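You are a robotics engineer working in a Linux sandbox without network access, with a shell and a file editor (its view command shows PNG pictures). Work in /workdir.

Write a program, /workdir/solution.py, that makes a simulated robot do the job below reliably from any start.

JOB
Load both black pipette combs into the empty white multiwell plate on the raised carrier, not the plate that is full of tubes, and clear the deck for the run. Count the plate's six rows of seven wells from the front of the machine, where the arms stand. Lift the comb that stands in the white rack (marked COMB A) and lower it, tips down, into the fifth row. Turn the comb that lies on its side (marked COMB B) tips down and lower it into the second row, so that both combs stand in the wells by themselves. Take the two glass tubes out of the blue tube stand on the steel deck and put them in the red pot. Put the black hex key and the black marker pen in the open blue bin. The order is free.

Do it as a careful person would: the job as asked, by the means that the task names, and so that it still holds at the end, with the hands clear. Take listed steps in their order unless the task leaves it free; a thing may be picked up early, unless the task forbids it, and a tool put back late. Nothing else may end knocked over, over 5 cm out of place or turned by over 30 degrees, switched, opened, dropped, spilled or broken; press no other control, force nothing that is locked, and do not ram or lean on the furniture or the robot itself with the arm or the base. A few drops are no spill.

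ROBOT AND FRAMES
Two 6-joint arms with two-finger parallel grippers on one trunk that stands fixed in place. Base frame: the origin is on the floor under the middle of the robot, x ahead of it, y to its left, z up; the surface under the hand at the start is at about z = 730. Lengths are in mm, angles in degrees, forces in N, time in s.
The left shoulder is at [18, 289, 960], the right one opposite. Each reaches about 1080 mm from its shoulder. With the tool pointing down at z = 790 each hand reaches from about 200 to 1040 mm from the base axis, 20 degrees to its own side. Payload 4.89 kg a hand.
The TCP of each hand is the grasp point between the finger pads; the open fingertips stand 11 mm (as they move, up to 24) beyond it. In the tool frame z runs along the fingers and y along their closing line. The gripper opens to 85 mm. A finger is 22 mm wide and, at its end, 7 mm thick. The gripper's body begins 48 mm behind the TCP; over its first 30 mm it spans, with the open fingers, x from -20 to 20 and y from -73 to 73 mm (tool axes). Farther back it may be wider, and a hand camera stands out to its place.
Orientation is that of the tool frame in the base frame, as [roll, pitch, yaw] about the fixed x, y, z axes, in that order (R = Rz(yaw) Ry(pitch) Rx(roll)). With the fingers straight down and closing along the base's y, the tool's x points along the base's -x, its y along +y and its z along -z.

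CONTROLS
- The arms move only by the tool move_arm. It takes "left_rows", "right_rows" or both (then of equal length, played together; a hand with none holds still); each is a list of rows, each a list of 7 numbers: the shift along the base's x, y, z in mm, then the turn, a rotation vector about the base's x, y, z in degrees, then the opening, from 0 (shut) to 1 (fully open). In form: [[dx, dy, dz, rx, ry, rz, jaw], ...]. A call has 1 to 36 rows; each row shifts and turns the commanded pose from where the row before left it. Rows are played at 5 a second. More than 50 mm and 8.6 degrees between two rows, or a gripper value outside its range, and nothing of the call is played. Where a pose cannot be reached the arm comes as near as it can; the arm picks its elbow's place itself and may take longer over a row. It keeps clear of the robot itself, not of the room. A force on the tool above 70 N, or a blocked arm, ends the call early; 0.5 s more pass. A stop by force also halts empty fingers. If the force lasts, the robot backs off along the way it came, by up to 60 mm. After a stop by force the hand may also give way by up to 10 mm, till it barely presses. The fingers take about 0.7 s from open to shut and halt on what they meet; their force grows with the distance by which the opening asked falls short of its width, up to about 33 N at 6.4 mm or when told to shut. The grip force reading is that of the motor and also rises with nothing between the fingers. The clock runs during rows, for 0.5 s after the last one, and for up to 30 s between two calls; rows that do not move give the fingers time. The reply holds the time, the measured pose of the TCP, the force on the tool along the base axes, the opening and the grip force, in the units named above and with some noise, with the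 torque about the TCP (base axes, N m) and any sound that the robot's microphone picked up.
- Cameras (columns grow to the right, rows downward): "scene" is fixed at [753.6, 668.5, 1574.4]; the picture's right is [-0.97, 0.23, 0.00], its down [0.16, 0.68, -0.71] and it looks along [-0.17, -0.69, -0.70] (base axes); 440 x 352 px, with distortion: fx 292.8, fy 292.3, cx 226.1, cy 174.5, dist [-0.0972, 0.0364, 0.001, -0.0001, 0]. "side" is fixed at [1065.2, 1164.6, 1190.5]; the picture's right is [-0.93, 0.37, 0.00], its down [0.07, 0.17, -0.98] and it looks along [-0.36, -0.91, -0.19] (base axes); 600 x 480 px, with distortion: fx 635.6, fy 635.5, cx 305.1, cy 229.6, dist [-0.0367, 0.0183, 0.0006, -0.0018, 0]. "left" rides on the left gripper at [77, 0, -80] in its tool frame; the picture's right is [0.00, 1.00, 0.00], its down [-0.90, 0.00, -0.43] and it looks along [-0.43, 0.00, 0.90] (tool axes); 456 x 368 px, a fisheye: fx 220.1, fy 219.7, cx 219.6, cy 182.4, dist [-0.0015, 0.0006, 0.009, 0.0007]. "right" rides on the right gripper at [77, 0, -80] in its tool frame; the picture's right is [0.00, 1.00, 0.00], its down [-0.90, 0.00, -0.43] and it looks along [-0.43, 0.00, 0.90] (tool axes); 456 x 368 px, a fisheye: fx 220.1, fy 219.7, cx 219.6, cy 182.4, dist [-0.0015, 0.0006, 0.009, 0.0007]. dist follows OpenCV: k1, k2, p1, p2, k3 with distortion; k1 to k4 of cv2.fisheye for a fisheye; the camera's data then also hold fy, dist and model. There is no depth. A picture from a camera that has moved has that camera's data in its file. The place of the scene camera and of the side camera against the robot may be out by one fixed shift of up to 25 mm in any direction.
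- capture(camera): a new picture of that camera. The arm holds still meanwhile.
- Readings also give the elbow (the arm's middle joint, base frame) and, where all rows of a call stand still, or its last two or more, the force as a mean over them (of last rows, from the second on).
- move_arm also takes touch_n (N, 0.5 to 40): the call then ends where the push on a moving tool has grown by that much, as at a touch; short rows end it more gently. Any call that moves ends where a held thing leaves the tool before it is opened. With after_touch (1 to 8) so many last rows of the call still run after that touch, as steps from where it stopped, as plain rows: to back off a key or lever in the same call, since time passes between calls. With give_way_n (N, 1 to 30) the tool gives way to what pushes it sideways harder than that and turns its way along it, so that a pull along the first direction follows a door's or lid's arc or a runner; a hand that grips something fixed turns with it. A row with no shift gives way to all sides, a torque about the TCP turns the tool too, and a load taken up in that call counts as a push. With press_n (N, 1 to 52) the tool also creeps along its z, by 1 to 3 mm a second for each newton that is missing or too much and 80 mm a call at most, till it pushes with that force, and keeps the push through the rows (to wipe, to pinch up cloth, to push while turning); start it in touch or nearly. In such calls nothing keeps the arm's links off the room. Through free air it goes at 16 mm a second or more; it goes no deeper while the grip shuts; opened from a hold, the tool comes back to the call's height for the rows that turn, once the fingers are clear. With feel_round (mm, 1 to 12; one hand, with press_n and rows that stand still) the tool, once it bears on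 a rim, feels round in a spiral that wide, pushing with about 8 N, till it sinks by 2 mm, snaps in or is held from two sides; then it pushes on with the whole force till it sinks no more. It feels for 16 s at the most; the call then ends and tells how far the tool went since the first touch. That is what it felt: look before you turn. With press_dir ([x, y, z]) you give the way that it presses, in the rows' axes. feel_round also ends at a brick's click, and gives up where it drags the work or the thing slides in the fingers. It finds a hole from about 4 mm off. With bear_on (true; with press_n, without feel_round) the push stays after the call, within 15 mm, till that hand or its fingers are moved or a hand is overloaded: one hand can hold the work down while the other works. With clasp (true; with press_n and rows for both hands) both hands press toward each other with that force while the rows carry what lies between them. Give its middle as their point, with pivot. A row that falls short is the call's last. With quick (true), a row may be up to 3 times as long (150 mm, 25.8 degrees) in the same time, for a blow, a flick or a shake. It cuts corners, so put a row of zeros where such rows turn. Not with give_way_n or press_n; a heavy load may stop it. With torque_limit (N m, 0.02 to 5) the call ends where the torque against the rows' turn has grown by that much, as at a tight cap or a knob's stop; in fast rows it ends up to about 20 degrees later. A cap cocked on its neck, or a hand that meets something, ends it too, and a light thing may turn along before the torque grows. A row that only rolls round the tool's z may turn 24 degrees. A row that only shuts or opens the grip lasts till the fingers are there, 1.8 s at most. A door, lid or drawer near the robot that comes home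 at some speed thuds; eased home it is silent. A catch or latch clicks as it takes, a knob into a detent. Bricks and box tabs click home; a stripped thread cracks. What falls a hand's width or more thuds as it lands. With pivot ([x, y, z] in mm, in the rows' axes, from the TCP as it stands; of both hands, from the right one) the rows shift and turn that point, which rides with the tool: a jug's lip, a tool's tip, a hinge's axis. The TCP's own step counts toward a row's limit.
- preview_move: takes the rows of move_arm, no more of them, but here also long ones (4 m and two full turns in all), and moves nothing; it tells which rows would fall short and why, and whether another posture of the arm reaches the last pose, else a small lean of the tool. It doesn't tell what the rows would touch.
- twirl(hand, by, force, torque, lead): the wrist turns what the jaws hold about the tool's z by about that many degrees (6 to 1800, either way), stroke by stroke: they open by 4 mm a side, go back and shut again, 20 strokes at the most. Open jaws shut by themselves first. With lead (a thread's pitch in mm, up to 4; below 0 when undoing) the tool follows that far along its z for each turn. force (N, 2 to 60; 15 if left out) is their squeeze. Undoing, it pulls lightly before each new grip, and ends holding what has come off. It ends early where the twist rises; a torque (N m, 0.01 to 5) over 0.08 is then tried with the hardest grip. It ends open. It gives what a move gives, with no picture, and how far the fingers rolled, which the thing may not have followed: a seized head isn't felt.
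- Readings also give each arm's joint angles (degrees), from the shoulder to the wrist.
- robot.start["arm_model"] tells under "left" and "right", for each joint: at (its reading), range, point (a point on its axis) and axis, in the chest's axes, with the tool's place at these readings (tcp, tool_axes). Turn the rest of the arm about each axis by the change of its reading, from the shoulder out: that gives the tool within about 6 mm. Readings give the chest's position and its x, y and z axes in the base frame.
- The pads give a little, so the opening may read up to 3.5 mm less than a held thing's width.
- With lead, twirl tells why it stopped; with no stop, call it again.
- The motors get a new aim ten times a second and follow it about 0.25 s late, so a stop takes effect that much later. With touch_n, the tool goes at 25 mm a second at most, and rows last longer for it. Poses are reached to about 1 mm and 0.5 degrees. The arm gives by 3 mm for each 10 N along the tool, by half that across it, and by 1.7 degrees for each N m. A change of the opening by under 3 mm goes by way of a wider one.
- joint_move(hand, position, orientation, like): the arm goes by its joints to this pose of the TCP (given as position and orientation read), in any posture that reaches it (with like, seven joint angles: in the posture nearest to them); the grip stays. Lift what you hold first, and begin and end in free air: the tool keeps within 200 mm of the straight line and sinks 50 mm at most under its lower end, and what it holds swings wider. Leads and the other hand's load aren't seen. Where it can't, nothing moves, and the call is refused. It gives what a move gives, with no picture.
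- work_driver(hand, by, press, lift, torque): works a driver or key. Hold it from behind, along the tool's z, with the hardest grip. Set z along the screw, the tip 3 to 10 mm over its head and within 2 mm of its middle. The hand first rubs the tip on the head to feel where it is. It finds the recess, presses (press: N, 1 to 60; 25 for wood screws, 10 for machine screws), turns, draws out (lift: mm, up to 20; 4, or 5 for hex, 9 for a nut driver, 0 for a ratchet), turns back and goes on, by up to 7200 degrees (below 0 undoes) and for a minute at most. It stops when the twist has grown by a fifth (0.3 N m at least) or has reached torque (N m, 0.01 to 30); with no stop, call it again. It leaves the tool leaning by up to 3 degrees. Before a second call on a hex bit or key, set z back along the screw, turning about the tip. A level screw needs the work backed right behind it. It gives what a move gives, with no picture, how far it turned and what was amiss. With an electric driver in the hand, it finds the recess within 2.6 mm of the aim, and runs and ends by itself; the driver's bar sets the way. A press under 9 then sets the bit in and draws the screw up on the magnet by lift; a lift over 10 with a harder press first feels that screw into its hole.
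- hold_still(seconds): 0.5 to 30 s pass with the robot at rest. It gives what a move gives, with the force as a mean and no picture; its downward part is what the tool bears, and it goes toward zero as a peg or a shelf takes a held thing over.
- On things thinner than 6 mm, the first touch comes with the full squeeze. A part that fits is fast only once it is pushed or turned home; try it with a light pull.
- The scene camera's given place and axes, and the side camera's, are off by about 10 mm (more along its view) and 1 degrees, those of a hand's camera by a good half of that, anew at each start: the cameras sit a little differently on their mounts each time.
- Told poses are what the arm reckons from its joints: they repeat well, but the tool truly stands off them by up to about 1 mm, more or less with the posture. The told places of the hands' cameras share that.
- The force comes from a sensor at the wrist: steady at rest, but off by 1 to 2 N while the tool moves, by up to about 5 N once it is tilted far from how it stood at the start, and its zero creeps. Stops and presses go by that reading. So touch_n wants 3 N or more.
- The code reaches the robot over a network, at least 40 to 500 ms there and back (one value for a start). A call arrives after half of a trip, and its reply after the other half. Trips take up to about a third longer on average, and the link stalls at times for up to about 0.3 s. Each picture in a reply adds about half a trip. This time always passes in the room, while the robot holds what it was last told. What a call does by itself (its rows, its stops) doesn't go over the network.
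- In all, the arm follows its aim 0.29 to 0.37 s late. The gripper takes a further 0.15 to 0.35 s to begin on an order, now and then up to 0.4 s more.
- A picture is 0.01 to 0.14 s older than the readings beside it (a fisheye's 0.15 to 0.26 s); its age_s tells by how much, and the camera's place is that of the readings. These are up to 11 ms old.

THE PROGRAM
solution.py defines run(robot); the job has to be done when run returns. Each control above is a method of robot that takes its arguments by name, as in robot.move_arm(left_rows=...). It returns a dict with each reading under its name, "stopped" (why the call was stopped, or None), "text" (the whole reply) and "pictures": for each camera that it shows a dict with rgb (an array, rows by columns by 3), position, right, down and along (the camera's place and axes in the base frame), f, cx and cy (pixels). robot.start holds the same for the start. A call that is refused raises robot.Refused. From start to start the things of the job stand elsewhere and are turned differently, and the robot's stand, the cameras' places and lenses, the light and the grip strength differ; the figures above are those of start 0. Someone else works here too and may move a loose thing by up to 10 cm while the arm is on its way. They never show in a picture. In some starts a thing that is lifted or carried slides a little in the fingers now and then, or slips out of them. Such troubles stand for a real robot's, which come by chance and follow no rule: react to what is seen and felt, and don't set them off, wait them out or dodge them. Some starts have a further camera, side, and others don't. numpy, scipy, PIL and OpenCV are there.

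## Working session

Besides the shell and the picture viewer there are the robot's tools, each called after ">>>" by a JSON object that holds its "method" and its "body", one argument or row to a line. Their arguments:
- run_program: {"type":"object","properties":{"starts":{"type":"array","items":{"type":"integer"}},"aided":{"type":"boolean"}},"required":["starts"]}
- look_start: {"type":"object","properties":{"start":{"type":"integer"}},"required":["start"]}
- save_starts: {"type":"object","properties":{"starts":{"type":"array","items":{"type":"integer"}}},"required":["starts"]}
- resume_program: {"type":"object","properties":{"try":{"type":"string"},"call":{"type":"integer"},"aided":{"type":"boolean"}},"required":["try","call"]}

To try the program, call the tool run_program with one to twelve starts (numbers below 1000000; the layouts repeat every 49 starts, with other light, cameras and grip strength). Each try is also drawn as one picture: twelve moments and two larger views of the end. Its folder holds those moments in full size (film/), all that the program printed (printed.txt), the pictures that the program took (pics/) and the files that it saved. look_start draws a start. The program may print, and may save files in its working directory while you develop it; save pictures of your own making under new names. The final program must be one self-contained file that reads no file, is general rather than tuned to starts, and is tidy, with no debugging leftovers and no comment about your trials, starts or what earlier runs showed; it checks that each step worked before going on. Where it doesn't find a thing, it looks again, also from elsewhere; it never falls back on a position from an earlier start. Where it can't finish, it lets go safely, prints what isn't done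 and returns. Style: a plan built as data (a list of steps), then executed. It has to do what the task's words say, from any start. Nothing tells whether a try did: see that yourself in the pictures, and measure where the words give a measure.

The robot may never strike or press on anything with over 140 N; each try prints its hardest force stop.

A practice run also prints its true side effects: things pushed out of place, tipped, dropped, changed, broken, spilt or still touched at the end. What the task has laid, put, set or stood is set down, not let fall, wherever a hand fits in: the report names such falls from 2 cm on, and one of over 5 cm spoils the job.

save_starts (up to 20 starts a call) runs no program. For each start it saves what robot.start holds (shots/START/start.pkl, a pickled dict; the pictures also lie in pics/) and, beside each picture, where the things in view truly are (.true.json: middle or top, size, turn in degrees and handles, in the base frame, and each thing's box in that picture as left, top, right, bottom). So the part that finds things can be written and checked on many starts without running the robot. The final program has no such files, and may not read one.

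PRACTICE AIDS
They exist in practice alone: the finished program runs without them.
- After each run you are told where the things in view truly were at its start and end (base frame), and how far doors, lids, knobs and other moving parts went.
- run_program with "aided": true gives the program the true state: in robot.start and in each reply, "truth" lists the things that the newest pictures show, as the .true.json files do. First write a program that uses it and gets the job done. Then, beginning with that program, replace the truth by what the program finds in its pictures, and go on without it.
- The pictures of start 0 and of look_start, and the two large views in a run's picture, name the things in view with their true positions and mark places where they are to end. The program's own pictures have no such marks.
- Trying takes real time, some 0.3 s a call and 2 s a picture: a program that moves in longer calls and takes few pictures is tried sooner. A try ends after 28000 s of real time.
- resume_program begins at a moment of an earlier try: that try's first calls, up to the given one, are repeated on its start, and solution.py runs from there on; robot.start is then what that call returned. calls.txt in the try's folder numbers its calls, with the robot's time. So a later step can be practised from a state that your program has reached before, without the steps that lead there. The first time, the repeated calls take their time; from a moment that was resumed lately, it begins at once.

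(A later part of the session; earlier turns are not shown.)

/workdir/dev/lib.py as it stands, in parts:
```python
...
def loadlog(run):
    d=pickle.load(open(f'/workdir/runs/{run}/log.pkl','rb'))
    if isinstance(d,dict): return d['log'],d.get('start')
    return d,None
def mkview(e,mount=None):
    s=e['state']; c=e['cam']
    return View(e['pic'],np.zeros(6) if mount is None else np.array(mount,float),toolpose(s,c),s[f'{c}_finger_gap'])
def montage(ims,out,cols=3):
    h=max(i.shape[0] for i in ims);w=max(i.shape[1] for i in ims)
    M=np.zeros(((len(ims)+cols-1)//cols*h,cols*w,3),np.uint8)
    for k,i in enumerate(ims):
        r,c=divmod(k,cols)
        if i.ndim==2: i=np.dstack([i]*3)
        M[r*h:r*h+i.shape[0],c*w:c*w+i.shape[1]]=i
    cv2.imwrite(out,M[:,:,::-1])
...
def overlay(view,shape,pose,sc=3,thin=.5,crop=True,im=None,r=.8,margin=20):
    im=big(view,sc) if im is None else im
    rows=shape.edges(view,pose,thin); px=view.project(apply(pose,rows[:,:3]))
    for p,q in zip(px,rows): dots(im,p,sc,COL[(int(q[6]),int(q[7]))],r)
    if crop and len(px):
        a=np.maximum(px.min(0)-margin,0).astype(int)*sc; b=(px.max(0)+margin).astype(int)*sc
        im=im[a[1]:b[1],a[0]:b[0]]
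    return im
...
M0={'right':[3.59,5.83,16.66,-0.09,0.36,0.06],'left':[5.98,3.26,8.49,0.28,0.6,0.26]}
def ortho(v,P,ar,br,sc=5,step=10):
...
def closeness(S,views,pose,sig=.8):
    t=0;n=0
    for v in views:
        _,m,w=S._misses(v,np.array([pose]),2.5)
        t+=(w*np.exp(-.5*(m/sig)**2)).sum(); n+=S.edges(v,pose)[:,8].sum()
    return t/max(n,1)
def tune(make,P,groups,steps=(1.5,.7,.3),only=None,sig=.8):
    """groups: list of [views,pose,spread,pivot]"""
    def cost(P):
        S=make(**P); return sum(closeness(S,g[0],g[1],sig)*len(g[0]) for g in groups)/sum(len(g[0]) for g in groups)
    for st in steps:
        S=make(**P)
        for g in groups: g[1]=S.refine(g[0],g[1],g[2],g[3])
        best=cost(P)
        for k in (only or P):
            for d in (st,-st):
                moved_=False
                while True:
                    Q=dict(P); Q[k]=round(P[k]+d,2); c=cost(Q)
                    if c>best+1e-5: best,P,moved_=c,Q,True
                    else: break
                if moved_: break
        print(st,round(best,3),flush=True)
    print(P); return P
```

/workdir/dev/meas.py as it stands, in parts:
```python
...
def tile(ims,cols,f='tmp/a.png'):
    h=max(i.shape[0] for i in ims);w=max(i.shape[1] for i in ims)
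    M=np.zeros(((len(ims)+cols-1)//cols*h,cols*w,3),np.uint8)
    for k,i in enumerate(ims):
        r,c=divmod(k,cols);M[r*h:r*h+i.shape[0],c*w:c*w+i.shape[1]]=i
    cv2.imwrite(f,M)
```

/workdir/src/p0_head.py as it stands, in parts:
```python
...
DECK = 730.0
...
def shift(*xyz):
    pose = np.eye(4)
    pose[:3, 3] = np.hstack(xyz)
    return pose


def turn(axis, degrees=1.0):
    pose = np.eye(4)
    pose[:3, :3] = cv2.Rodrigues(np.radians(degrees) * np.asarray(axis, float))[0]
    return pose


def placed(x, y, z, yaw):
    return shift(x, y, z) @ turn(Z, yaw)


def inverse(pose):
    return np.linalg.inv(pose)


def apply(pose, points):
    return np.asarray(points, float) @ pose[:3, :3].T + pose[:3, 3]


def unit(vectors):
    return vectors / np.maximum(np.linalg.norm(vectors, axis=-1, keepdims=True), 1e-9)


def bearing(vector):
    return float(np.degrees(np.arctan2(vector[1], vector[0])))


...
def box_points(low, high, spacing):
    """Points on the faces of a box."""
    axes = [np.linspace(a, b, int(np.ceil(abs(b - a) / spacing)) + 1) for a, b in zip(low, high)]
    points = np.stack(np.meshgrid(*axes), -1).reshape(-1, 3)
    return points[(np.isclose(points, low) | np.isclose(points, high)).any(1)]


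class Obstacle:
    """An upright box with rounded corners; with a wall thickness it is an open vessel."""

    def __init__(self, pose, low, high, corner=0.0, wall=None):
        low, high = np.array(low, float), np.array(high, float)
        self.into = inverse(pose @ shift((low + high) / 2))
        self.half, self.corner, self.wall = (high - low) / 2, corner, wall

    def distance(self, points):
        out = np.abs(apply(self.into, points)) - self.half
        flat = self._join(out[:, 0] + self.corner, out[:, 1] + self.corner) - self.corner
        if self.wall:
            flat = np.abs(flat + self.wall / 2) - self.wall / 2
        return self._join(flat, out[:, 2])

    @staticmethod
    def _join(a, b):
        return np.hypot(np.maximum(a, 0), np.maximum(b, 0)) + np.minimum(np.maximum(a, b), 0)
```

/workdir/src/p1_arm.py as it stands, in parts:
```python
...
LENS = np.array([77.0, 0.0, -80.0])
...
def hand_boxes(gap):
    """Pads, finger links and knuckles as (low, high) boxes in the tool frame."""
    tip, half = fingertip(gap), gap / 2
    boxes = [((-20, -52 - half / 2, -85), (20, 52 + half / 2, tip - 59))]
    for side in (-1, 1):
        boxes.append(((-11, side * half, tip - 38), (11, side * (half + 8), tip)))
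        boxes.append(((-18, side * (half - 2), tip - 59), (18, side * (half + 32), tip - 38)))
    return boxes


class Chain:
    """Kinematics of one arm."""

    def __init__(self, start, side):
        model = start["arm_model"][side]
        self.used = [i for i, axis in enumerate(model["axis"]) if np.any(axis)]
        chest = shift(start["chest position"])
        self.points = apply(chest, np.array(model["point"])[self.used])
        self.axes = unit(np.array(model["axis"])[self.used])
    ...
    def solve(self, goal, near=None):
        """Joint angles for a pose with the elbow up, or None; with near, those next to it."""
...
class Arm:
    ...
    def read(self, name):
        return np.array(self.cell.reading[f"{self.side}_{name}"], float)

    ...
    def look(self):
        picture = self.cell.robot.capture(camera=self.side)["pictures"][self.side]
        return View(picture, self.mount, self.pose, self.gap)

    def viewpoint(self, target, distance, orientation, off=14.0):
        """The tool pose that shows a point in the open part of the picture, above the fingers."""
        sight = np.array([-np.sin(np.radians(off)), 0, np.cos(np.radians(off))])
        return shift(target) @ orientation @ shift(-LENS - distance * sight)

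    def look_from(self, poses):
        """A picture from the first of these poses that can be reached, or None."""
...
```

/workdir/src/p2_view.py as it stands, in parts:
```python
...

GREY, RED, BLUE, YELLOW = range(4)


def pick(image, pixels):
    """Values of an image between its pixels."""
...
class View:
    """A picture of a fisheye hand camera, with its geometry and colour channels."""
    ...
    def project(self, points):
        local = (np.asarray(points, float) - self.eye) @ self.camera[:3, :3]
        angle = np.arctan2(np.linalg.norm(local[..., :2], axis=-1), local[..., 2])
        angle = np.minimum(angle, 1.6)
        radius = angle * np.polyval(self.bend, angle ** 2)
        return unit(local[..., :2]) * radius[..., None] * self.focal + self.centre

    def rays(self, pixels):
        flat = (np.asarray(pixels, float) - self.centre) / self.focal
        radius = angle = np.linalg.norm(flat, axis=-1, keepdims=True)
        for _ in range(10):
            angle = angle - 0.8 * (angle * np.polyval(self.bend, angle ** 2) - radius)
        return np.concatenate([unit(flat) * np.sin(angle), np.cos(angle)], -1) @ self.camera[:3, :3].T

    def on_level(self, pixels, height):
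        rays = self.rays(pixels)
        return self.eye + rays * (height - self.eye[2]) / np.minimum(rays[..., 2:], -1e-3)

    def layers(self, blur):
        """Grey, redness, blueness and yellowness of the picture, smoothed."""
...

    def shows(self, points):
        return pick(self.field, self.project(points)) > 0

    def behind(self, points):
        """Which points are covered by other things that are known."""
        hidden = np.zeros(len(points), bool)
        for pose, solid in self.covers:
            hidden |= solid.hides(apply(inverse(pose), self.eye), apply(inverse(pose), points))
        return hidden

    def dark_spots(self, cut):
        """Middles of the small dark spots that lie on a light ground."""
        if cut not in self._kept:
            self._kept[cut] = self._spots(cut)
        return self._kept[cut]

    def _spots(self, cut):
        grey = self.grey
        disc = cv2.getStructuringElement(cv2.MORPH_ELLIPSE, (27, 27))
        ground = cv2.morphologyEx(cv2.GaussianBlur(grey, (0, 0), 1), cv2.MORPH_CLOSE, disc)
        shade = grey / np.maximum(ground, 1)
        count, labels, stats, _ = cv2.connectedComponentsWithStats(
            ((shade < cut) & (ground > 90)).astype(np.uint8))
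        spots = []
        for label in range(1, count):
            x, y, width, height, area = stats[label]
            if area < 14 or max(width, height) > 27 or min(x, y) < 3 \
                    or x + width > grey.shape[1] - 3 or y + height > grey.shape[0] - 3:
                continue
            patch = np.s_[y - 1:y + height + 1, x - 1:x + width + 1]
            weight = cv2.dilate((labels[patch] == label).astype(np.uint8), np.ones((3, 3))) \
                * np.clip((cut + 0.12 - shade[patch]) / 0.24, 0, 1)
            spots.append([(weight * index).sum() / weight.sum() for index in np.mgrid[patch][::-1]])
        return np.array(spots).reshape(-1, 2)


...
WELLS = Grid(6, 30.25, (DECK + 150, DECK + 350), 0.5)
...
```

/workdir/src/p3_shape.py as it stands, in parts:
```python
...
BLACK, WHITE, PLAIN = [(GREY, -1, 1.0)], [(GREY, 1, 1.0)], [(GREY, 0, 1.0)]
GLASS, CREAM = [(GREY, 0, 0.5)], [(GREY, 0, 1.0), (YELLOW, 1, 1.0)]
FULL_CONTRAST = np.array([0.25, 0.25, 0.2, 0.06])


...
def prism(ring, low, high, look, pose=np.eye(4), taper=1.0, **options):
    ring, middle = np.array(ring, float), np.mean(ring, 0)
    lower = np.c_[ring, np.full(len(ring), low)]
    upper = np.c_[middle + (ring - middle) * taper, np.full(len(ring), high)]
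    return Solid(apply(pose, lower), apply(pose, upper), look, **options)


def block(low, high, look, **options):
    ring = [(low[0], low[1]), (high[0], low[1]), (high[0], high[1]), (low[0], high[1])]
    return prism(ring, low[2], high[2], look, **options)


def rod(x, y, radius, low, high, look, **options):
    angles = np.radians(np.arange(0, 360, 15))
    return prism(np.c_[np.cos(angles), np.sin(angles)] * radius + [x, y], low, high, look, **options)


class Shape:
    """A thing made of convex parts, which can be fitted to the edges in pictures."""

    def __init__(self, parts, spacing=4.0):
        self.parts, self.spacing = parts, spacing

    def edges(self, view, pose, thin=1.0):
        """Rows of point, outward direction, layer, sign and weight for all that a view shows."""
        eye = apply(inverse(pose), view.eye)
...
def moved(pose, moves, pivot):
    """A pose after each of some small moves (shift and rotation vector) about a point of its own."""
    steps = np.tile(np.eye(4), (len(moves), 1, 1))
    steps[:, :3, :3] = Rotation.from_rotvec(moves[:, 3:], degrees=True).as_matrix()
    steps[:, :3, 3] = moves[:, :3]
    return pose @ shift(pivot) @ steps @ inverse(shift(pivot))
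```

View /workdir/tmp/m.png

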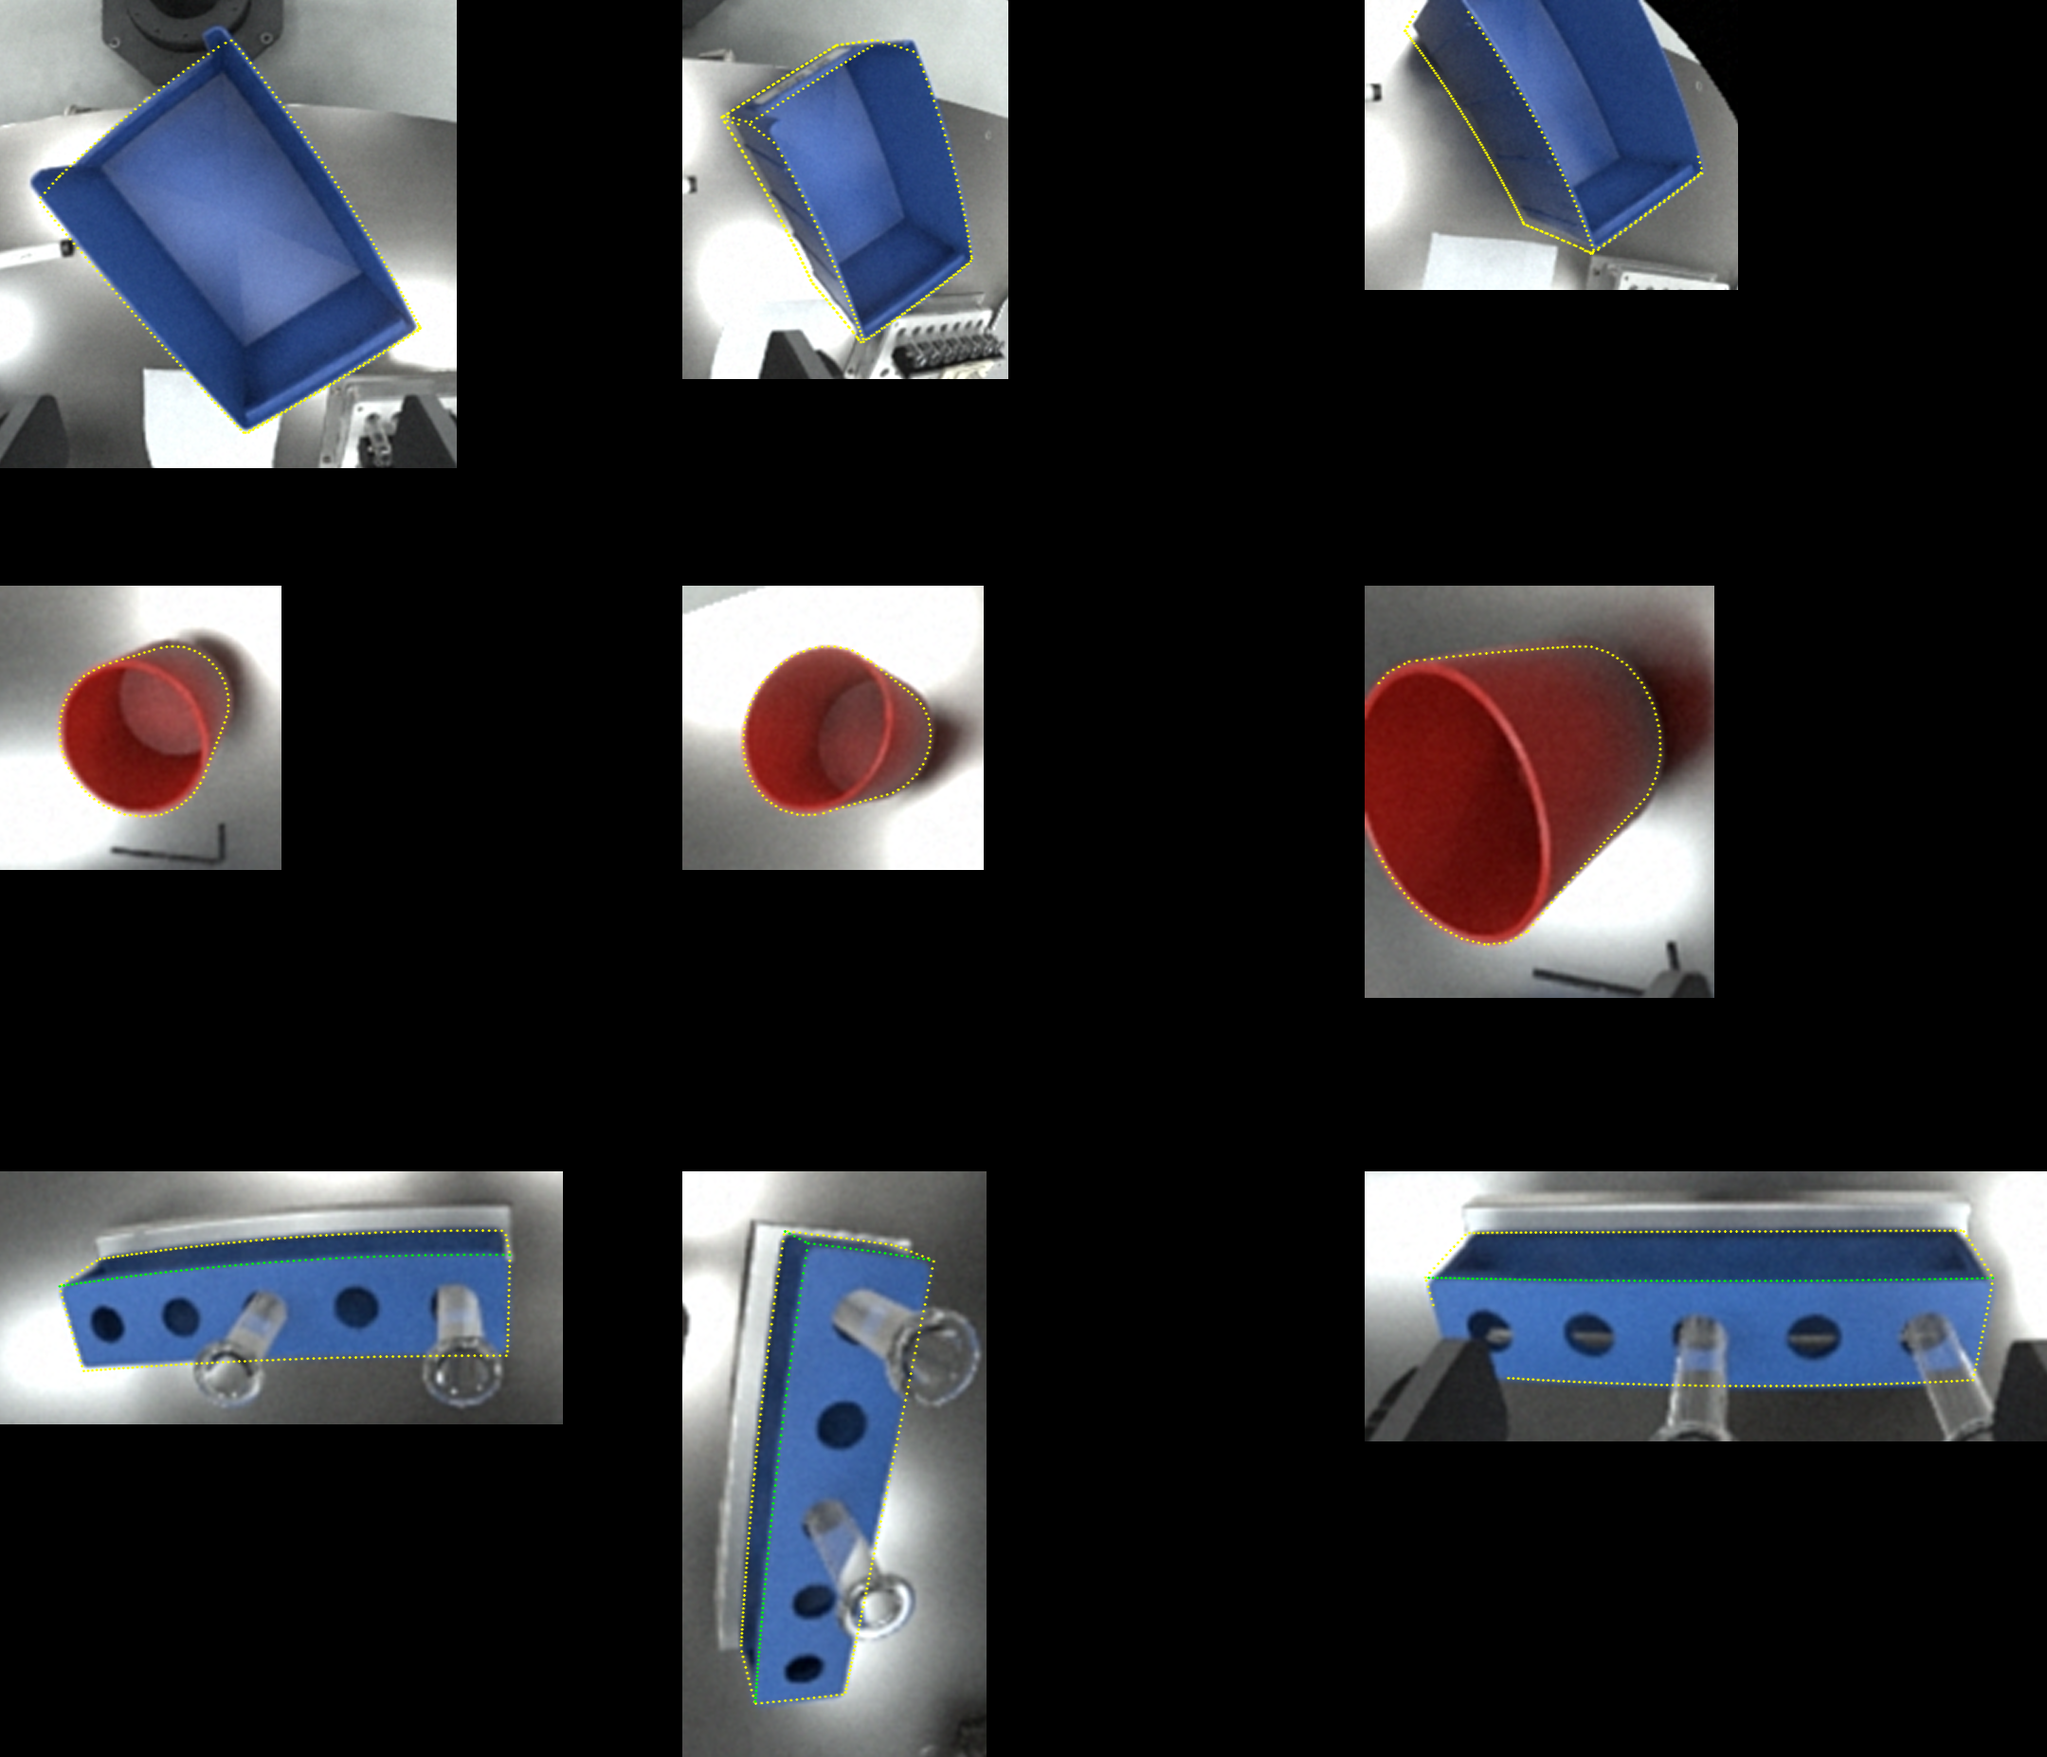

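```bash
cd /workdir; cat > dev/a8.py <<'EOF'
from lib import *
log,start=loadlog('008_start0')
V=[(e['tag'],mkview(e,M0[e['cam']])) for e in log[:-1] if e['cam']=='right']
g=lambda t,i=0:[v for n,v in V if n==t][i]
Pi=inverse(placed(441,115,730,-144))
a,b=g('parts bin'),g('survey',1)
pa=lambda x,y:np.array([(x+200+.5)/2-.5,(y+.5)/2-.5]); pb=lambda x,y:np.array([(x-568+800+.5)/3-.5,(y+100+.5)/3-.5])
def tri(p,q):
    A=np.zeros((3,3));r=np.zeros(3)
    for v,x in((a,p),(b,q)):
        d=v.rays(x); M=np.eye(3)-np.outer(d,d); A+=M; r+=M@v.eye
    return apply(Pi,np.linalg.solve(A,r))
for p in[(217,99),(91,200),(243,385),(363,310)]: print('floor',apply(Pi,a.on_level(pa(*p),735)))
print(tri(pa(217,99),pb(800,140)),tri(pa(363,310),pb(892,380)))
print('front top',tri(pa(207,80),pb(832,108)),'side top',tri(pa(214,50),pb(906,99)),tri(pa(16,212),pb(683,236)),'back',tri(pa(420,368),pb(999,445)),tri(pa(242,474),pb(833,570)))
for p in[(243,443),(402,350)]: print('lip',apply(Pi,a.on_level(pa(*p),845)))
EOF
python3 dev/a8.py
```

```text
floor [109.04 -67.91   5.  ]
floor [107.27  65.25   5.  ]
floor [-109.81   64.19    5.  ]
floor [-112.03  -67.16    5.  ]
[100.54 -62.03  31.52] [-109.68  -66.95    9.83]
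front top [113.85 -66.32  70.  ] side top [114.24 -75.32 127.53] [116.01  69.76 126.11] back [-113.7   -72.75  127.88] [-113.11   70.27  128.29]
lip [-99.19  59.12 115.  ]
lip [-102.85  -68.99  115.  ]
```

```bash
cd /workdir; cat > dev/a9.py <<'EOF'
from lib import *
log,start=loadlog('008_start0')
V=[(e['tag'],mkview(e,M0[e['cam']])) for e in log[:-1]]
g=lambda t,i=0:[v for n,v in V if n==t][i]
ims=[ortho(v,shift(0,0,730),(500,1250),(-150,750),.8,50) for v in(g('A',0),g('rack',3))]+[ortho(g('survey',0),shift(0,0,730),(450,1100),(-900,0),.8,50)]
print(g('A',0).eye,g('rack',3).eye,g('survey',0).eye)
montage(ims,'tmp/m.png',3)
EOF
python3 dev/a9.py
```

```text
[ 547.64  278.92 1071.78] [779.8  295.24 997.71] [ 359.13 -425.31 1137.07]
```

View /workdir/tmp/m.png

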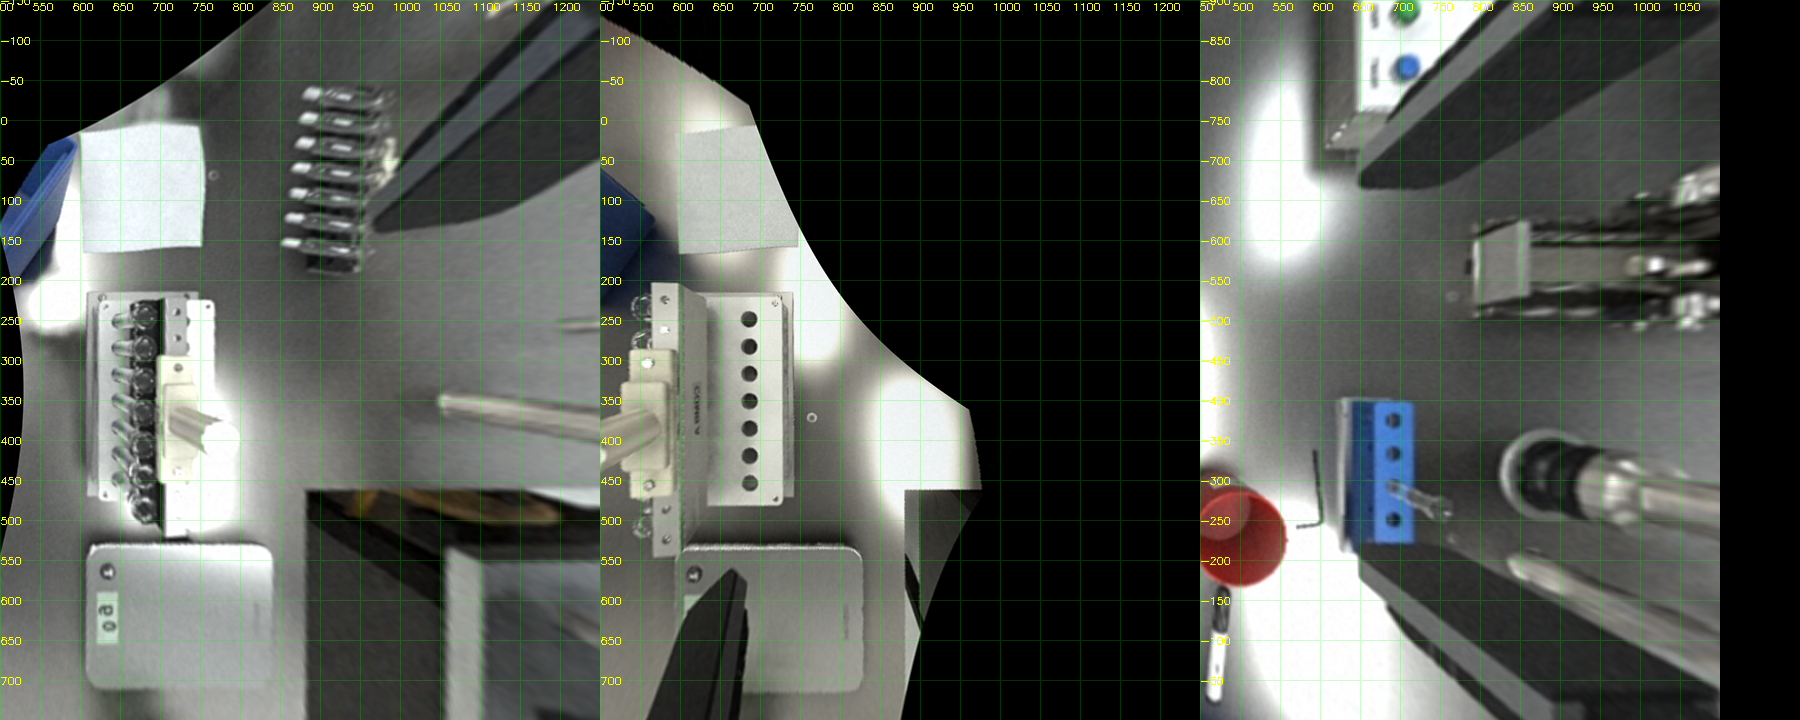

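```bash
cd /workdir; python3 - <<'EOF'
s=open('src/p0_head.py').read()
a=s.index("class Obstacle:")
s=s[:a]+'''class Obstacle:
    """A box with rounded upright corners; with a wall thickness it is an open vessel."""

    def __init__(self, pose, low, high, corner=0.0, wall=None):
        low, high = np.array(low, float), np.array(high, float)
        self.into = inverse(pose @ shift((low + high) / 2))
        self.half, self.corner, self.wall = (high - low) / 2, corner, wall

    def distance(self, points):
        out = np.abs(apply(self.into, points)) - self.half
        flat = self._join(out[:, 0] + self.corner, out[:, 1] + self.corner) - self.corner
        if self.wall:
            flat = np.abs(flat + self.wall / 2) - self.wall / 2
        return self._join(flat, out[:, 2])

    @staticmethod
    def _join(a, b):
        return np.hypot(np.maximum(a, 0), np.maximum(b, 0)) + np.minimum(np.maximum(a, b), 0)

    def hides(self, eye, points):
        """Which points lie behind or inside the box."""
        start, half = apply(self.into, eye), self.half - 0.2 * self.corner * (X + Y)
        run = apply(self.into, points) - start + 1e-9
        near, far = (-half - start) / run, (half - start) / run
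        return np.minimum(near, far).max(1).clip(0) < np.maximum(near, far).min(1).clip(max=1)
'''
open('src/p0_head.py','w').write(s)

s=open('src/p1_arm.py').read()
s=s.replace('''    boxes = [((-20, -52 - half / 2, -85), (20, 52 + half / 2, tip - 59))]
''','''    boxes = [((-20, -61 - 0.28 * half, -95), (20, 61 + 0.28 * half, -58)),
             ((-20, -50 - 0.54 * half, -58), (20, 50 + 0.54 * half, tip - 59))]
''')
s=s.replace('''        return View(picture, self.mount, self.pose, self.gap)

    def viewpoint(self, target, distance, orientation, off=14.0):
        """The tool pose that shows a point in the open part of the picture, above the fingers."""
        sight = np.array([-np.sin(np.radians(off)), 0, np.cos(np.radians(off))])
        return shift(target) @ orientation @ shift(-LENS - distance * sight)

''','''        return View(picture, self.mount, self.pose, self.gap)

''')
s=s.replace('''class Chain:''','''def viewpoint(target, distance, orientation, down=14.0, aside=0.0):
    """The tool pose that shows a point at these angles from the tool's axis, clear of the fingers."""
    sight = unit(np.array([-np.tan(np.radians(down)), np.tan(np.radians(aside)), 1]))
    return shift(target) @ orientation @ shift(-LENS - distance * sight)


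class Chain:''')
open('src/p1_arm.py','w').write(s)

s=open('src/p2_view.py').read()
a=s.index("    def behind(self, points):"); b=s.index("    def dark_spots(self, cut):")
s=s[:a]+'''    def shade(self):
        """The brightness of small dark things as a part of that of their ground."""
        if "shade" not in self._kept:
            disc = cv2.getStructuringElement(cv2.MORPH_ELLIPSE, (27, 27))
            ground = cv2.morphologyEx(cv2.GaussianBlur(self.grey, (0, 0), 1), cv2.MORPH_CLOSE, disc)
            self._kept["shade"] = self.grey / np.maximum(ground, 1), ground
        return self._kept["shade"]

    def marks(self, layer):
        """Pixels of a strong colour; for the grey layer, those of small dark things."""
        if layer == GREY:
            mask = cv2.GaussianBlur(self.shade()[0], (0, 0), 0.8) < 0.72
        else:
            smooth = self.layers(1.5)
            mask = smooth[..., layer] > 1.2 * FULL_CONTRAST[layer] * (smooth[..., GREY] + 25)
        return np.argwhere(mask & (self.field > 0))[:, ::-1]

'''+s[b:]
s=s.replace('''        grey = self.grey
        disc = cv2.getStructuringElement(cv2.MORPH_ELLIPSE, (27, 27))
        ground = cv2.morphologyEx(cv2.GaussianBlur(grey, (0, 0), 1), cv2.MORPH_CLOSE, disc)
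        shade = grey / np.maximum(ground, 1)
''','''        shade, ground = self.shade()
''').replace("grey.shape[1] - 3 or y + height > grey.shape[0]","shade.shape[1] - 3 or y + height > shade.shape[0]")
s=s.replace('''    def shows(self, points):
        return pick(self.field, self.project(points)) > 0
''','''    def shows(self, points):
        """Which points lie in the open field and behind none of the covers."""
        shown = pick(self.field, self.project(points)) > 0
        for cover in self.covers:
            shown &= ~cover.hides(self.eye, points)
        return shown
''')
s=s.replace("GREY, RED, BLUE, YELLOW = range(4)\n","GREY, RED, BLUE, YELLOW = range(4)\nFULL_CONTRAST = np.array([0.25, 0.25, 0.2, 0.06])\n")
open('src/p2_view.py','w').write(s)

s=open('src/p3_shape.py').read()
s=s.replace("FULL_CONTRAST = np.array([0.25, 0.25, 0.2, 0.06])\n","")
a=s.index("class Shape:")
s=s[:a]+'''def moved(pose, moves, about):
    """A pose after each of some small moves (shift and rotation vector) in the frame given."""
    steps = np.tile(np.eye(4), (len(moves), 1, 1))
    steps[:, :3, :3] = Rotation.from_rotvec(moves[:, 3:], degrees=True).as_matrix()
    steps[:, :3, 3] = moves[:, :3]
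    return about @ steps @ inverse(about) @ pose


class Shape:
    """Convex parts that can be fitted to the edges in pictures; grain is the size of its features."""

    def __init__(self, parts, grain):
        self.parts, self.grain = parts, grain
        self.corners = np.vstack([part.corners for part in parts])

    def edges(self, view, pose, spacing=4.0):
        """Rows of point, outward direction, layer, sign and weight in view, and the weight out of it."""
        eye = apply(inverse(pose), view.eye)
        rows = np.vstack([part.edges(eye, spacing / view.focal[0]) for part in self.parts])
        for part in self.parts:
            if part.opaque:
                rows = rows[~part.hides(eye, rows[:, :3] + 0.1 * rows[:, 3:6])]
        shown = view.shows(apply(pose, rows[:, :3]))
        return rows[shown], rows[~shown, 8].sum()

    def coarseness(self, view, pose):
        """The grain in pixels."""
        return self.grain * view.focal[0] / np.linalg.norm(apply(pose, self.corners.mean(0)) - view.eye)

    @staticmethod
    def _drawn(view, pose, rows):
        pixels = view.project(apply(pose, rows[:, :3]))
        return pixels, unit(view.project(apply(pose, rows[:, :3] + 0.3 * rows[:, 3:6])) - pixels)

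    @staticmethod
    def _steps(view, rows, pixels, outward, scale):
        """The step across each edge, signed as expected, and the step that counts as a full one."""
        image = view.layers(0.6 * scale)
        inner, outer = pick(image, pixels - scale * outward), pick(image, pixels + scale * outward)
        layer = rows[:, 6].astype(int)
        step = (inner - outer)[..., np.arange(len(rows)), layer]
        full = FULL_CONTRAST[layer] * ((inner + outer)[..., GREY] / 2 + 25)
        return np.where(rows[:, 7] == 0, np.abs(step), step * rows[:, 7]), full

    def agreement(self, views, trials, coarse):
        """How well the pictures show the shape's edges at poses close to the first one."""
        total, weight = np.zeros(len(trials)), 1.0
        for view in views:
            scale = np.clip(np.round(2 * coarse * self.coarseness(view, trials[0])) / 2, 1.5, 8)
            rows, unseen = self.edges(view, trials[0], 2.5 * scale)
            pixels = view.project(rows[:, :3] @ trials[:, :3, :3].transpose(0, 2, 1) + trials[:, None, :3, 3])
            step, full = self._steps(view, rows, pixels, self._drawn(view, trials[0], rows)[1], scale)
            total += (np.tanh(step / full) * (pick(view.field, pixels) > 0)) @ rows[:, 8]
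            weight += rows[:, 8].sum() + 0.15 * unseen
        return total / weight

    def score(self, views, pose):
        """The part of the shape's edges that meets sharp edges in the pictures."""
        total, weight = 0.0, 1.0
        for view in views:
            rows, unseen = self.edges(view, pose)
            misses, weights = self._misses(view, pose, rows, 2.5)
            total += weights @ np.exp(-0.5 * (misses / 1.2) ** 2)
            weight += rows[:, 8].sum() + 0.15 * unseen
        return total / weight

    def search(self, views, pose, spread, about):
        """The best pose within about the spread (mm and degrees, in the frame given) of a guess."""
        random, best, width = np.random.default_rng(1), np.zeros(6), np.array(spread, float)
        for coarse in (1.0, 1.0, 0.8, 0.6, 0.5, 0.4, 0.3):
            moves = np.r_[[best], best + width * random.standard_normal((300, 6))]
            value = self.agreement(views, moved(pose, moves, about), coarse)
            value -= 0.002 * ((moves / np.maximum(spread, 1e-6)) ** 2).sum(1)
            leaders = moves[np.argsort(-value)[:10]]
            best, width = leaders[0], 0.35 * width + 0.65 * np.sqrt(((leaders - leaders[0]) ** 2).mean(0))
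        return self.refine(views, pose, spread, about, best)

    def refine(self, views, pose, spread, about, move=np.zeros(6)):
        """Pull the shape's edges onto the nearest edges of the pictures."""
        stiffness = 4 / np.maximum(spread, 1e-3) ** 2
        for reach in (3.5, 3.0, 2.5, 2.0, 2.0, 1.5):
            now, *nudged = moved(pose, move + np.r_[[np.zeros(6)], 0.05 * np.eye(6)], about)
            found = []
            for view in views:
                rows = self.edges(view, now)[0]
                pixels, outward = self._drawn(view, now, rows)
                slopes = [((view.project(apply(trial, rows[:, :3])) - pixels) * outward).sum(1) / 0.05
                          for trial in nudged]
                found.append((np.transpose(slopes), *self._misses(view, now, rows, reach)))
            slopes, misses, weights = map(np.concatenate, zip(*found))
            step = np.zeros(6)
            for _ in range(5):
                trusted = slopes.T * weights / (1 + ((misses - slopes @ step) / (0.4 * reach)) ** 2) ** 2
                step = np.linalg.solve(trusted @ slopes + np.diag(stiffness), trusted @ misses - stiffness * move)
            move = move + step
        return moved(pose, move[None], about)[0]

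    def _misses(self, view, pose, rows, reach):
        """How far outward of each edge point the picture has an edge, and how much that counts."""
        pixels, outward = self._drawn(view, pose, rows)
        offsets = np.arange(-reach - 0.5, reach + 0.6, 0.5)
        step, full = self._steps(view, rows, pixels + offsets[:, None, None] * outward, outward, 1.0)
        offsets, before, middle, after = offsets[1:-1], step[:-2], step[1:-1], step[2:]
        strength = np.tanh(middle / full[1:-1]).clip(0) * (middle >= before) * (middle > after)
        best = (strength * np.exp(-0.5 * (offsets[:, None] / reach) ** 2)).argmax(0), np.arange(len(rows))
        between = 0.25 * (after - before)[best] / np.maximum((2 * middle - before - after)[best], 1e-6)
        return offsets[best[0]] + between.clip(-0.25, 0.25), rows[:, 8] * strength[best] ** 1.5
'''
open('src/p3_shape.py','w').write(s)

s=open('dev/lib.py').read()
s=s.replace("rows=shape.edges(view,pose,thin);","rows=shape.edges(view,pose,4*thin)[0];")
s=s.replace("_,m,w=S._misses(v,np.array([pose]),2.5)","rows=S.edges(v,pose)[0]; m,w=S._misses(v,pose,rows,2.5)").replace("n+=S.edges(v,pose)[:,8].sum()","n+=rows[:,8].sum()")
s=s.replace("S.refine(g[0],g[1],g[2],g[3])","S.refine(g[0],g[1],g[2],g[1]@shift(g[3]))")
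open('dev/lib.py','w').write(s)
EOF
cat > src/p4_things.py <<'EOF'


# ---------------------------------------------------------------- the things of the job

class Thing:
    """A kind of thing: its shape, the room it takes and what gives it away in a picture.

    The mark is a layer of the picture and a point of the thing that stands out in it; the
    rests are the ways it can lie on the deck; after a turn by the period it looks the same.
    """

    def __init__(self, shape, bulk, mark, least, rests=(np.eye(4),), period=360):
        self.shape, self.bulk, self.least, self.period = shape, bulk, least, period
        self.layer, self.mark = mark
        self.rests = [shift(0, 0, DECK - apply(rest, shape.corners)[:, 2].min().clip(max=0)) @ rest
                      for rest in rests]
        self.middle = (shape.corners.min(0) + shape.corners.max(0)) / 2
        self.radius = np.linalg.norm(shape.corners - self.mark, axis=1).max()
        self.points = np.vstack([box_points(*box[:2], 14) for box in bulk])

    def track(self, views, pose, reach=2.0):
        """(score, pose) of the best fit on the same level within some grains of a pose."""
        spread = reach * self.shape.grain
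        swing = np.degrees(spread / self.radius) if self.period else 0.0
        pose = self.shape.search(views, pose, [spread, spread, 0, 0, 0, swing], shift(apply(pose, self.mark)))
        return self.shape.score(views, pose), pose

    def guesses(self, view, allowed, floor=0.0):
        """Rough (agreement, pose) pairs, the best one for each patch of marks in a picture."""
        step, found = 1.3 * self.shape.grain, {}
        for rest in self.rests:
            mark = apply(rest, self.mark)
            spots = view.on_level(view.marks(self.layer), mark[2] + floor)
            spots = spots[allowed(spots) & view.shows(spots)]
            spots = np.c_[np.unique(np.round(spots[:, :2] / step), axis=0) * step]
            patches = np.floor(spots / 90)
            for patch in np.unique(patches, axis=0):
                here = spots[(patches == patch).all(1)]
                here = here[np.argsort(np.linalg.norm(here - here.mean(0), axis=1))]
                for yaw in np.arange(0, self.period or 1, np.degrees(1.3 * step / self.radius)):
                    trials = np.tile(turn(Z, yaw) @ shift(-mark[0], -mark[1], floor) @ rest, (len(here), 1, 1))
                    trials[:, :2, 3] += here
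                    value = self.shape.agreement([view], trials, 1.0)
                    found.setdefault(tuple(patch), []).append((value.max(), trials[value.argmax()]))
        return [guess for group in found.values() for guess in sorted(group, key=lambda g: -g[0])[:3]]

    def spot(self, views, allowed, floor=0.0):
        """(score, pose) of the best fit anywhere in the pictures that is allowed."""
        guesses = [guess for view in views for guess in self.guesses(view, allowed, floor)]
        best = (0.0, None)
        for _, pose in sorted(guesses, key=lambda guess: -guess[0])[:8]:
            showing = [view for view in views if view.shows(apply(pose, [self.mark]))[0]]
            best = max(best, self.track(showing, pose, 1.2), key=lambda fit: fit[0]) if showing else best
        return best


def comb_shape():
    """Origin at the middle tip, x from the glass toward the back plate, z along the handle."""
    parts = [block((12, -100, 54), (28, 100, 98), BLACK, crease=0),
             block((28, -100, 54), (31.5, 100, 98), PLAIN), block((12, -100, 98), (31.5, 100, 103), PLAIN),
             block((3, -50, 103), (31, 50, 112), CREAM), block((3, -29, 112), (31, 29, 119), CREAM),
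             rod(HANDLE_X, 0, 12.5, 119, 161, PLAIN)]
    for y in WELLS.holes[:7, 1]:
        parts += [rod(0, y, 4.5, 0, 15, WHITE, crease=0), rod(0, y, 8.2, 74, 79, PLAIN, crease=0),
                  rod(0, y, 7.5, 22, 88, GLASS, opaque=False, crease=0),
                  rod(0, y, 11.5, 88, 91, GLASS, opaque=False, crease=0)]
    return Shape(parts, 6.0)


def bin_shape():
    """Origin under the middle of the floor, x toward the low front."""
    blue = dict(look=[(BLUE, 1, 1.0)], crease=0)
    walls = [prism([(side * 66, 0), (side * 69, 0), (side * 75, 126), (side * 71, 126)], -115, 115,
                   pose=turn(unit(X + Y + Z), 120), **blue) for side in (-1, 1)]
    return Shape(walls + [block((-114, -68, 0), (113, 68, 5), **blue), block((111, -70, 0), (115, 70, 69), **blue),
                          block((-114, -69, 0), (-111, 69, 112), **blue),
                          block((-116, -73, 112), (-103, 73, 126), **blue)], 14.0)


HANDLE_X = 16.5
FLOOR = 5.0                                  # of the pot and the bin, above the deck
LYING = shift(0, 0, 9) @ turn(Y, 90)

COMB = Thing(comb_shape(),
             [((-7, -92, 0), (7, 92, 54)), ((-12, -101, 54), (32, 101, 103)), ((3, -50, 103), (31, 50, 119)),
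              ((4, -12.5, 119), (29, 12.5, 161), 12.5)],
             (YELLOW, (16, 0, 110)), 0.2, rests=(turn(Y, 90), turn(Y, -85)))
BIN = Thing(bin_shape(),
            [((-118, -76, 0), (118, -66.5, 65)), ((-118, -76, 65), (118, -69.5, 126)),
             ((-118, 66.5, 0), (118, 76, 65)), ((-118, 69.5, 65), (118, 76, 126)),
             ((-118, -76, 0), (-109, 76, 110)), ((-118, -76, 110), (-100, 76, 126)),
             ((108, -76, 0), (118, 76, 70))],
            (BLUE, (0, 0, 60)), 0.3)
POT = Thing(Shape([rod(0, 0, 38.7, 0, 86, [(RED, 1, 1.0)], taper=1.22, crease=0)], 10.0),
            [((-47, -47, 0), (47, 47, 86), 47, 5)], (RED, (0, 0, 60)), 0.3, period=0)
STAND = Thing(Shape([block((-20.3, -92.7, 15), (20.3, 92.7, 50.5), [(BLUE, 1, 1.0)])], 8.0),
              [((-21, -93, 0), (21, 93, 50)), ((-25, -97, 0), (25, 97, 9))], (BLUE, (0, 0, 50)), 0.3, period=180)
TUBE = Thing(Shape([rod(0, 0, 7.5, 22, 89, GLASS, opaque=False, crease=0),
                    rod(0, 0, 11.5, 89, 92, PLAIN, opaque=False, crease=0)], 3.0),
             [((-7.5, -7.5, 0), (7.5, 7.5, 88), 7.5), ((-11.5, -11.5, 88), (11.5, 11.5, 92), 11.5)],
             (GREY, (0, 0, 90)), 0.2)
PEN = Thing(Shape([rod(0, 0, 9, 18, 67, BLACK, pose=LYING, crease=0.7),
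                   rod(0, 0, 8.3, -60.5, 18, GLASS, pose=LYING, crease=0),
                   rod(0, 0, 8.4, -67.5, -60.5, BLACK, pose=LYING, crease=0.7)], 6.0),
            [((-68, -9, 0), (68, 9, 18))], (GREY, (42, 0, 9)), 0.4)
KEY = Thing(Shape([block((-47.5, -2.5, 1), (44, 2.5, 4), BLACK, crease=0),
                   block((42.5, 1, 1), (47.5, 33, 4), BLACK, crease=0)], 3.5),
            [((-48, -3, 0), (48, 3, 5)), ((42, -3, 0), (48, 33, 5))], (GREY, (20, 0, 2.5)), 0.4,
            rests=(np.eye(4), shift(0, 0, 5) @ turn(X, 180)))
EOF
cat > dev/b1.py <<'EOF'
from lib import *
log,start=loadlog('008_start0')
V=[(e['tag'],mkview(e,M0[e['cam']])) for e in log[:-1] if e['cam']=='right']
S=[v for n,v in V if n=='survey']
plate=placed(880.2,-182.4,991.4,0)
cov=[Obstacle(plate,(-140,-385,-55),(140,128,11)),Obstacle(plate,(-100,-430,-262),(140,60,-55))]
allowed=lambda p:(p[:,0]>250)&(p[:,0]<1050)&(p[:,1]>-690)&(p[:,1]<500)
for n,T in[('bin',BIN),('pot',POT),('stand',STAND),('pen',PEN),('key',KEY),('comb',COMB)]:
    for v in S: v.covers=list(cov)
    t=time.time(); s,p=T.spot(S,allowed); print(n,round(s,2),apply(p,T.middle),round(bearing(p[:3,0]),1),round(time.time()-t,1),[round(T.shape.score([v],p),2) for v in S])
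    cov+=[Obstacle(p,*b) for b in T.bulk]
EOF
python3 dev/b1.py
```

```text
bin 0.34 [442.26 117.48 793.  ] -144.4 6.2 [np.float64(0.11), np.float64(0.32), np.float64(0.23), np.float64(0.53)]
pot 0.54 [ 470.13 -269.24  773.  ] 0.0 0.7 [np.float64(0.46), np.float64(0.59), np.float64(0.52), np.float64(0.56)]
stand 0.62 [ 649.84 -309.66  762.75] 180.0 2.0 [np.float64(0.68), np.float64(0.57), np.float64(0.58), np.float64(0.62)]
pen 0.34 [741.29 525.91 739.  ] -90.5 10.7 [np.float64(0.0), np.float64(0.63), np.float64(0.11), np.float64(0.26)]
key 0.79 [ 580.12 -291.35  732.5 ] 84.3 20.2 [np.float64(0.71), np.float64(0.75), np.float64(0.85), np.float64(0.76)]
comb 0.24 [690.94 484.99 752.53] 179.2 3.5 [np.float64(0.0), np.float64(0.29), np.float64(0.26), np.float64(0.17)]
```

```bash
cd /workdir; python3 - <<'EOF'
s=open('src/p4_things.py').read()
a=s.index("    def guesses("); b=s.index("def comb_shape")
s=s[:a]+'''    def guesses(self, view, allowed, floor):
        """Rough (agreement, pose) pairs: the best few for each patch of marks in a picture."""
        step, found = 1.3 * self.shape.grain, {}
        stride = 30 / np.ceil(30 / np.degrees(1.3 * step / self.radius))
        fan = sorted(np.arange(stride / 2 - 15, 15, stride), key=abs) if self.period else [0]
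        for rest in self.rests:
            mark = apply(rest, self.mark)
            spots = view.on_level(view.marks(self.layer), mark[2] + floor)
            steep = unit(view.eye - spots)[:, 2] > 0.6
            spots = np.unique(np.round(spots[steep & allowed(spots) & view.shows(spots), :2] / step), axis=0)
            patches, centred = np.floor(spots * step / 90), shift(-mark[0], -mark[1], floor) @ rest
            for patch in np.unique(patches, axis=0):
                here = spots[(patches == patch).all(1)] * step
                here = here[np.argsort(np.linalg.norm(here - here.mean(0), axis=1))]
                for yaw in range(0, self.period or 1, 30):
                    trials = np.repeat([turn(Z, yaw + more) @ centred for more in fan], len(here), axis=0)
                    trials[:, :2, 3] += np.tile(here, (len(fan), 1))
                    value = self.shape.agreement([view], trials, 1.0)
                    found.setdefault(tuple(patch), []).append((value.max(), trials[value.argmax()]))
        return [guess for group in found.values() for guess in sorted(group, key=lambda g: -g[0])[:4]]

    def spot(self, views, allowed, floor=0.0):
        """(score, pose) of the best fit anywhere in the pictures that is allowed."""
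        def showing(pose):
            return [view for view in views if view.shows(apply(pose, [self.mark]))[0]]

        guesses = [(value + self.shape.agreement(showing(pose), pose[None], 1.0)[0], pose)
                   for view in views for value, pose in self.guesses(view, allowed, floor)]
        fits = [self.track(showing(pose), pose, 1.2)
                for _, pose in sorted(guesses, key=lambda guess: -guess[0])[:8] if showing(pose)]
        return max(fits, key=lambda fit: fit[0], default=(0.0, None))


'''+s[b:]
open('src/p4_things.py','w').write(s)
EOF
cat >> dev/b1.py <<'EOF'
for v in S: v.covers=[]
s,p=PEN.track(S,placed(469,-106,730,-84)); print(s,p[:3,3],[round(PEN.shape.score([v],p),2) for v in S])
montage([overlay(v,PEN.shape,p,5,margin=8) for v in S+[v for n,v in V if n=='marker pen']],'tmp/m.png',3)
EOF
python3 dev/b1.py
```

```text
bin 0.34 [442.29 117.48 793.  ] -144.5 4.3 [np.float64(0.11), np.float64(0.32), np.float64(0.23), np.float64(0.53)]
pot 0.54 [ 470.13 -269.24  773.  ] 0.0 0.7 [np.float64(0.46), np.float64(0.59), np.float64(0.52), np.float64(0.56)]
stand 0.62 [ 649.79 -309.83  762.75] -0.1 1.6 [np.float64(0.66), np.float64(0.56), np.float64(0.59), np.float64(0.63)]
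pen 0.59 [ 476.02 -190.44  739.  ] 93.4 3.9 [np.float64(0.57), np.float64(0.64), np.float64(0.58), np.float64(0.48)]
key 0.79 [ 580.36 -291.42  732.5 ] 83.5 5.7 [np.float64(0.72), np.float64(0.74), np.float64(0.83), np.float64(0.77)]
comb 0.08 [ 512.81 -311.25  752.53] 54.0 0.8 [np.float64(0.08), np.float64(0.09), np.float64(0.06), np.float64(0.1)]
0.6940726337888788 [ 469.49 -105.03  730.  ] [np.float64(0.64), np.float64(0.7), np.float64(0.66), np.float64(0.71)]
```

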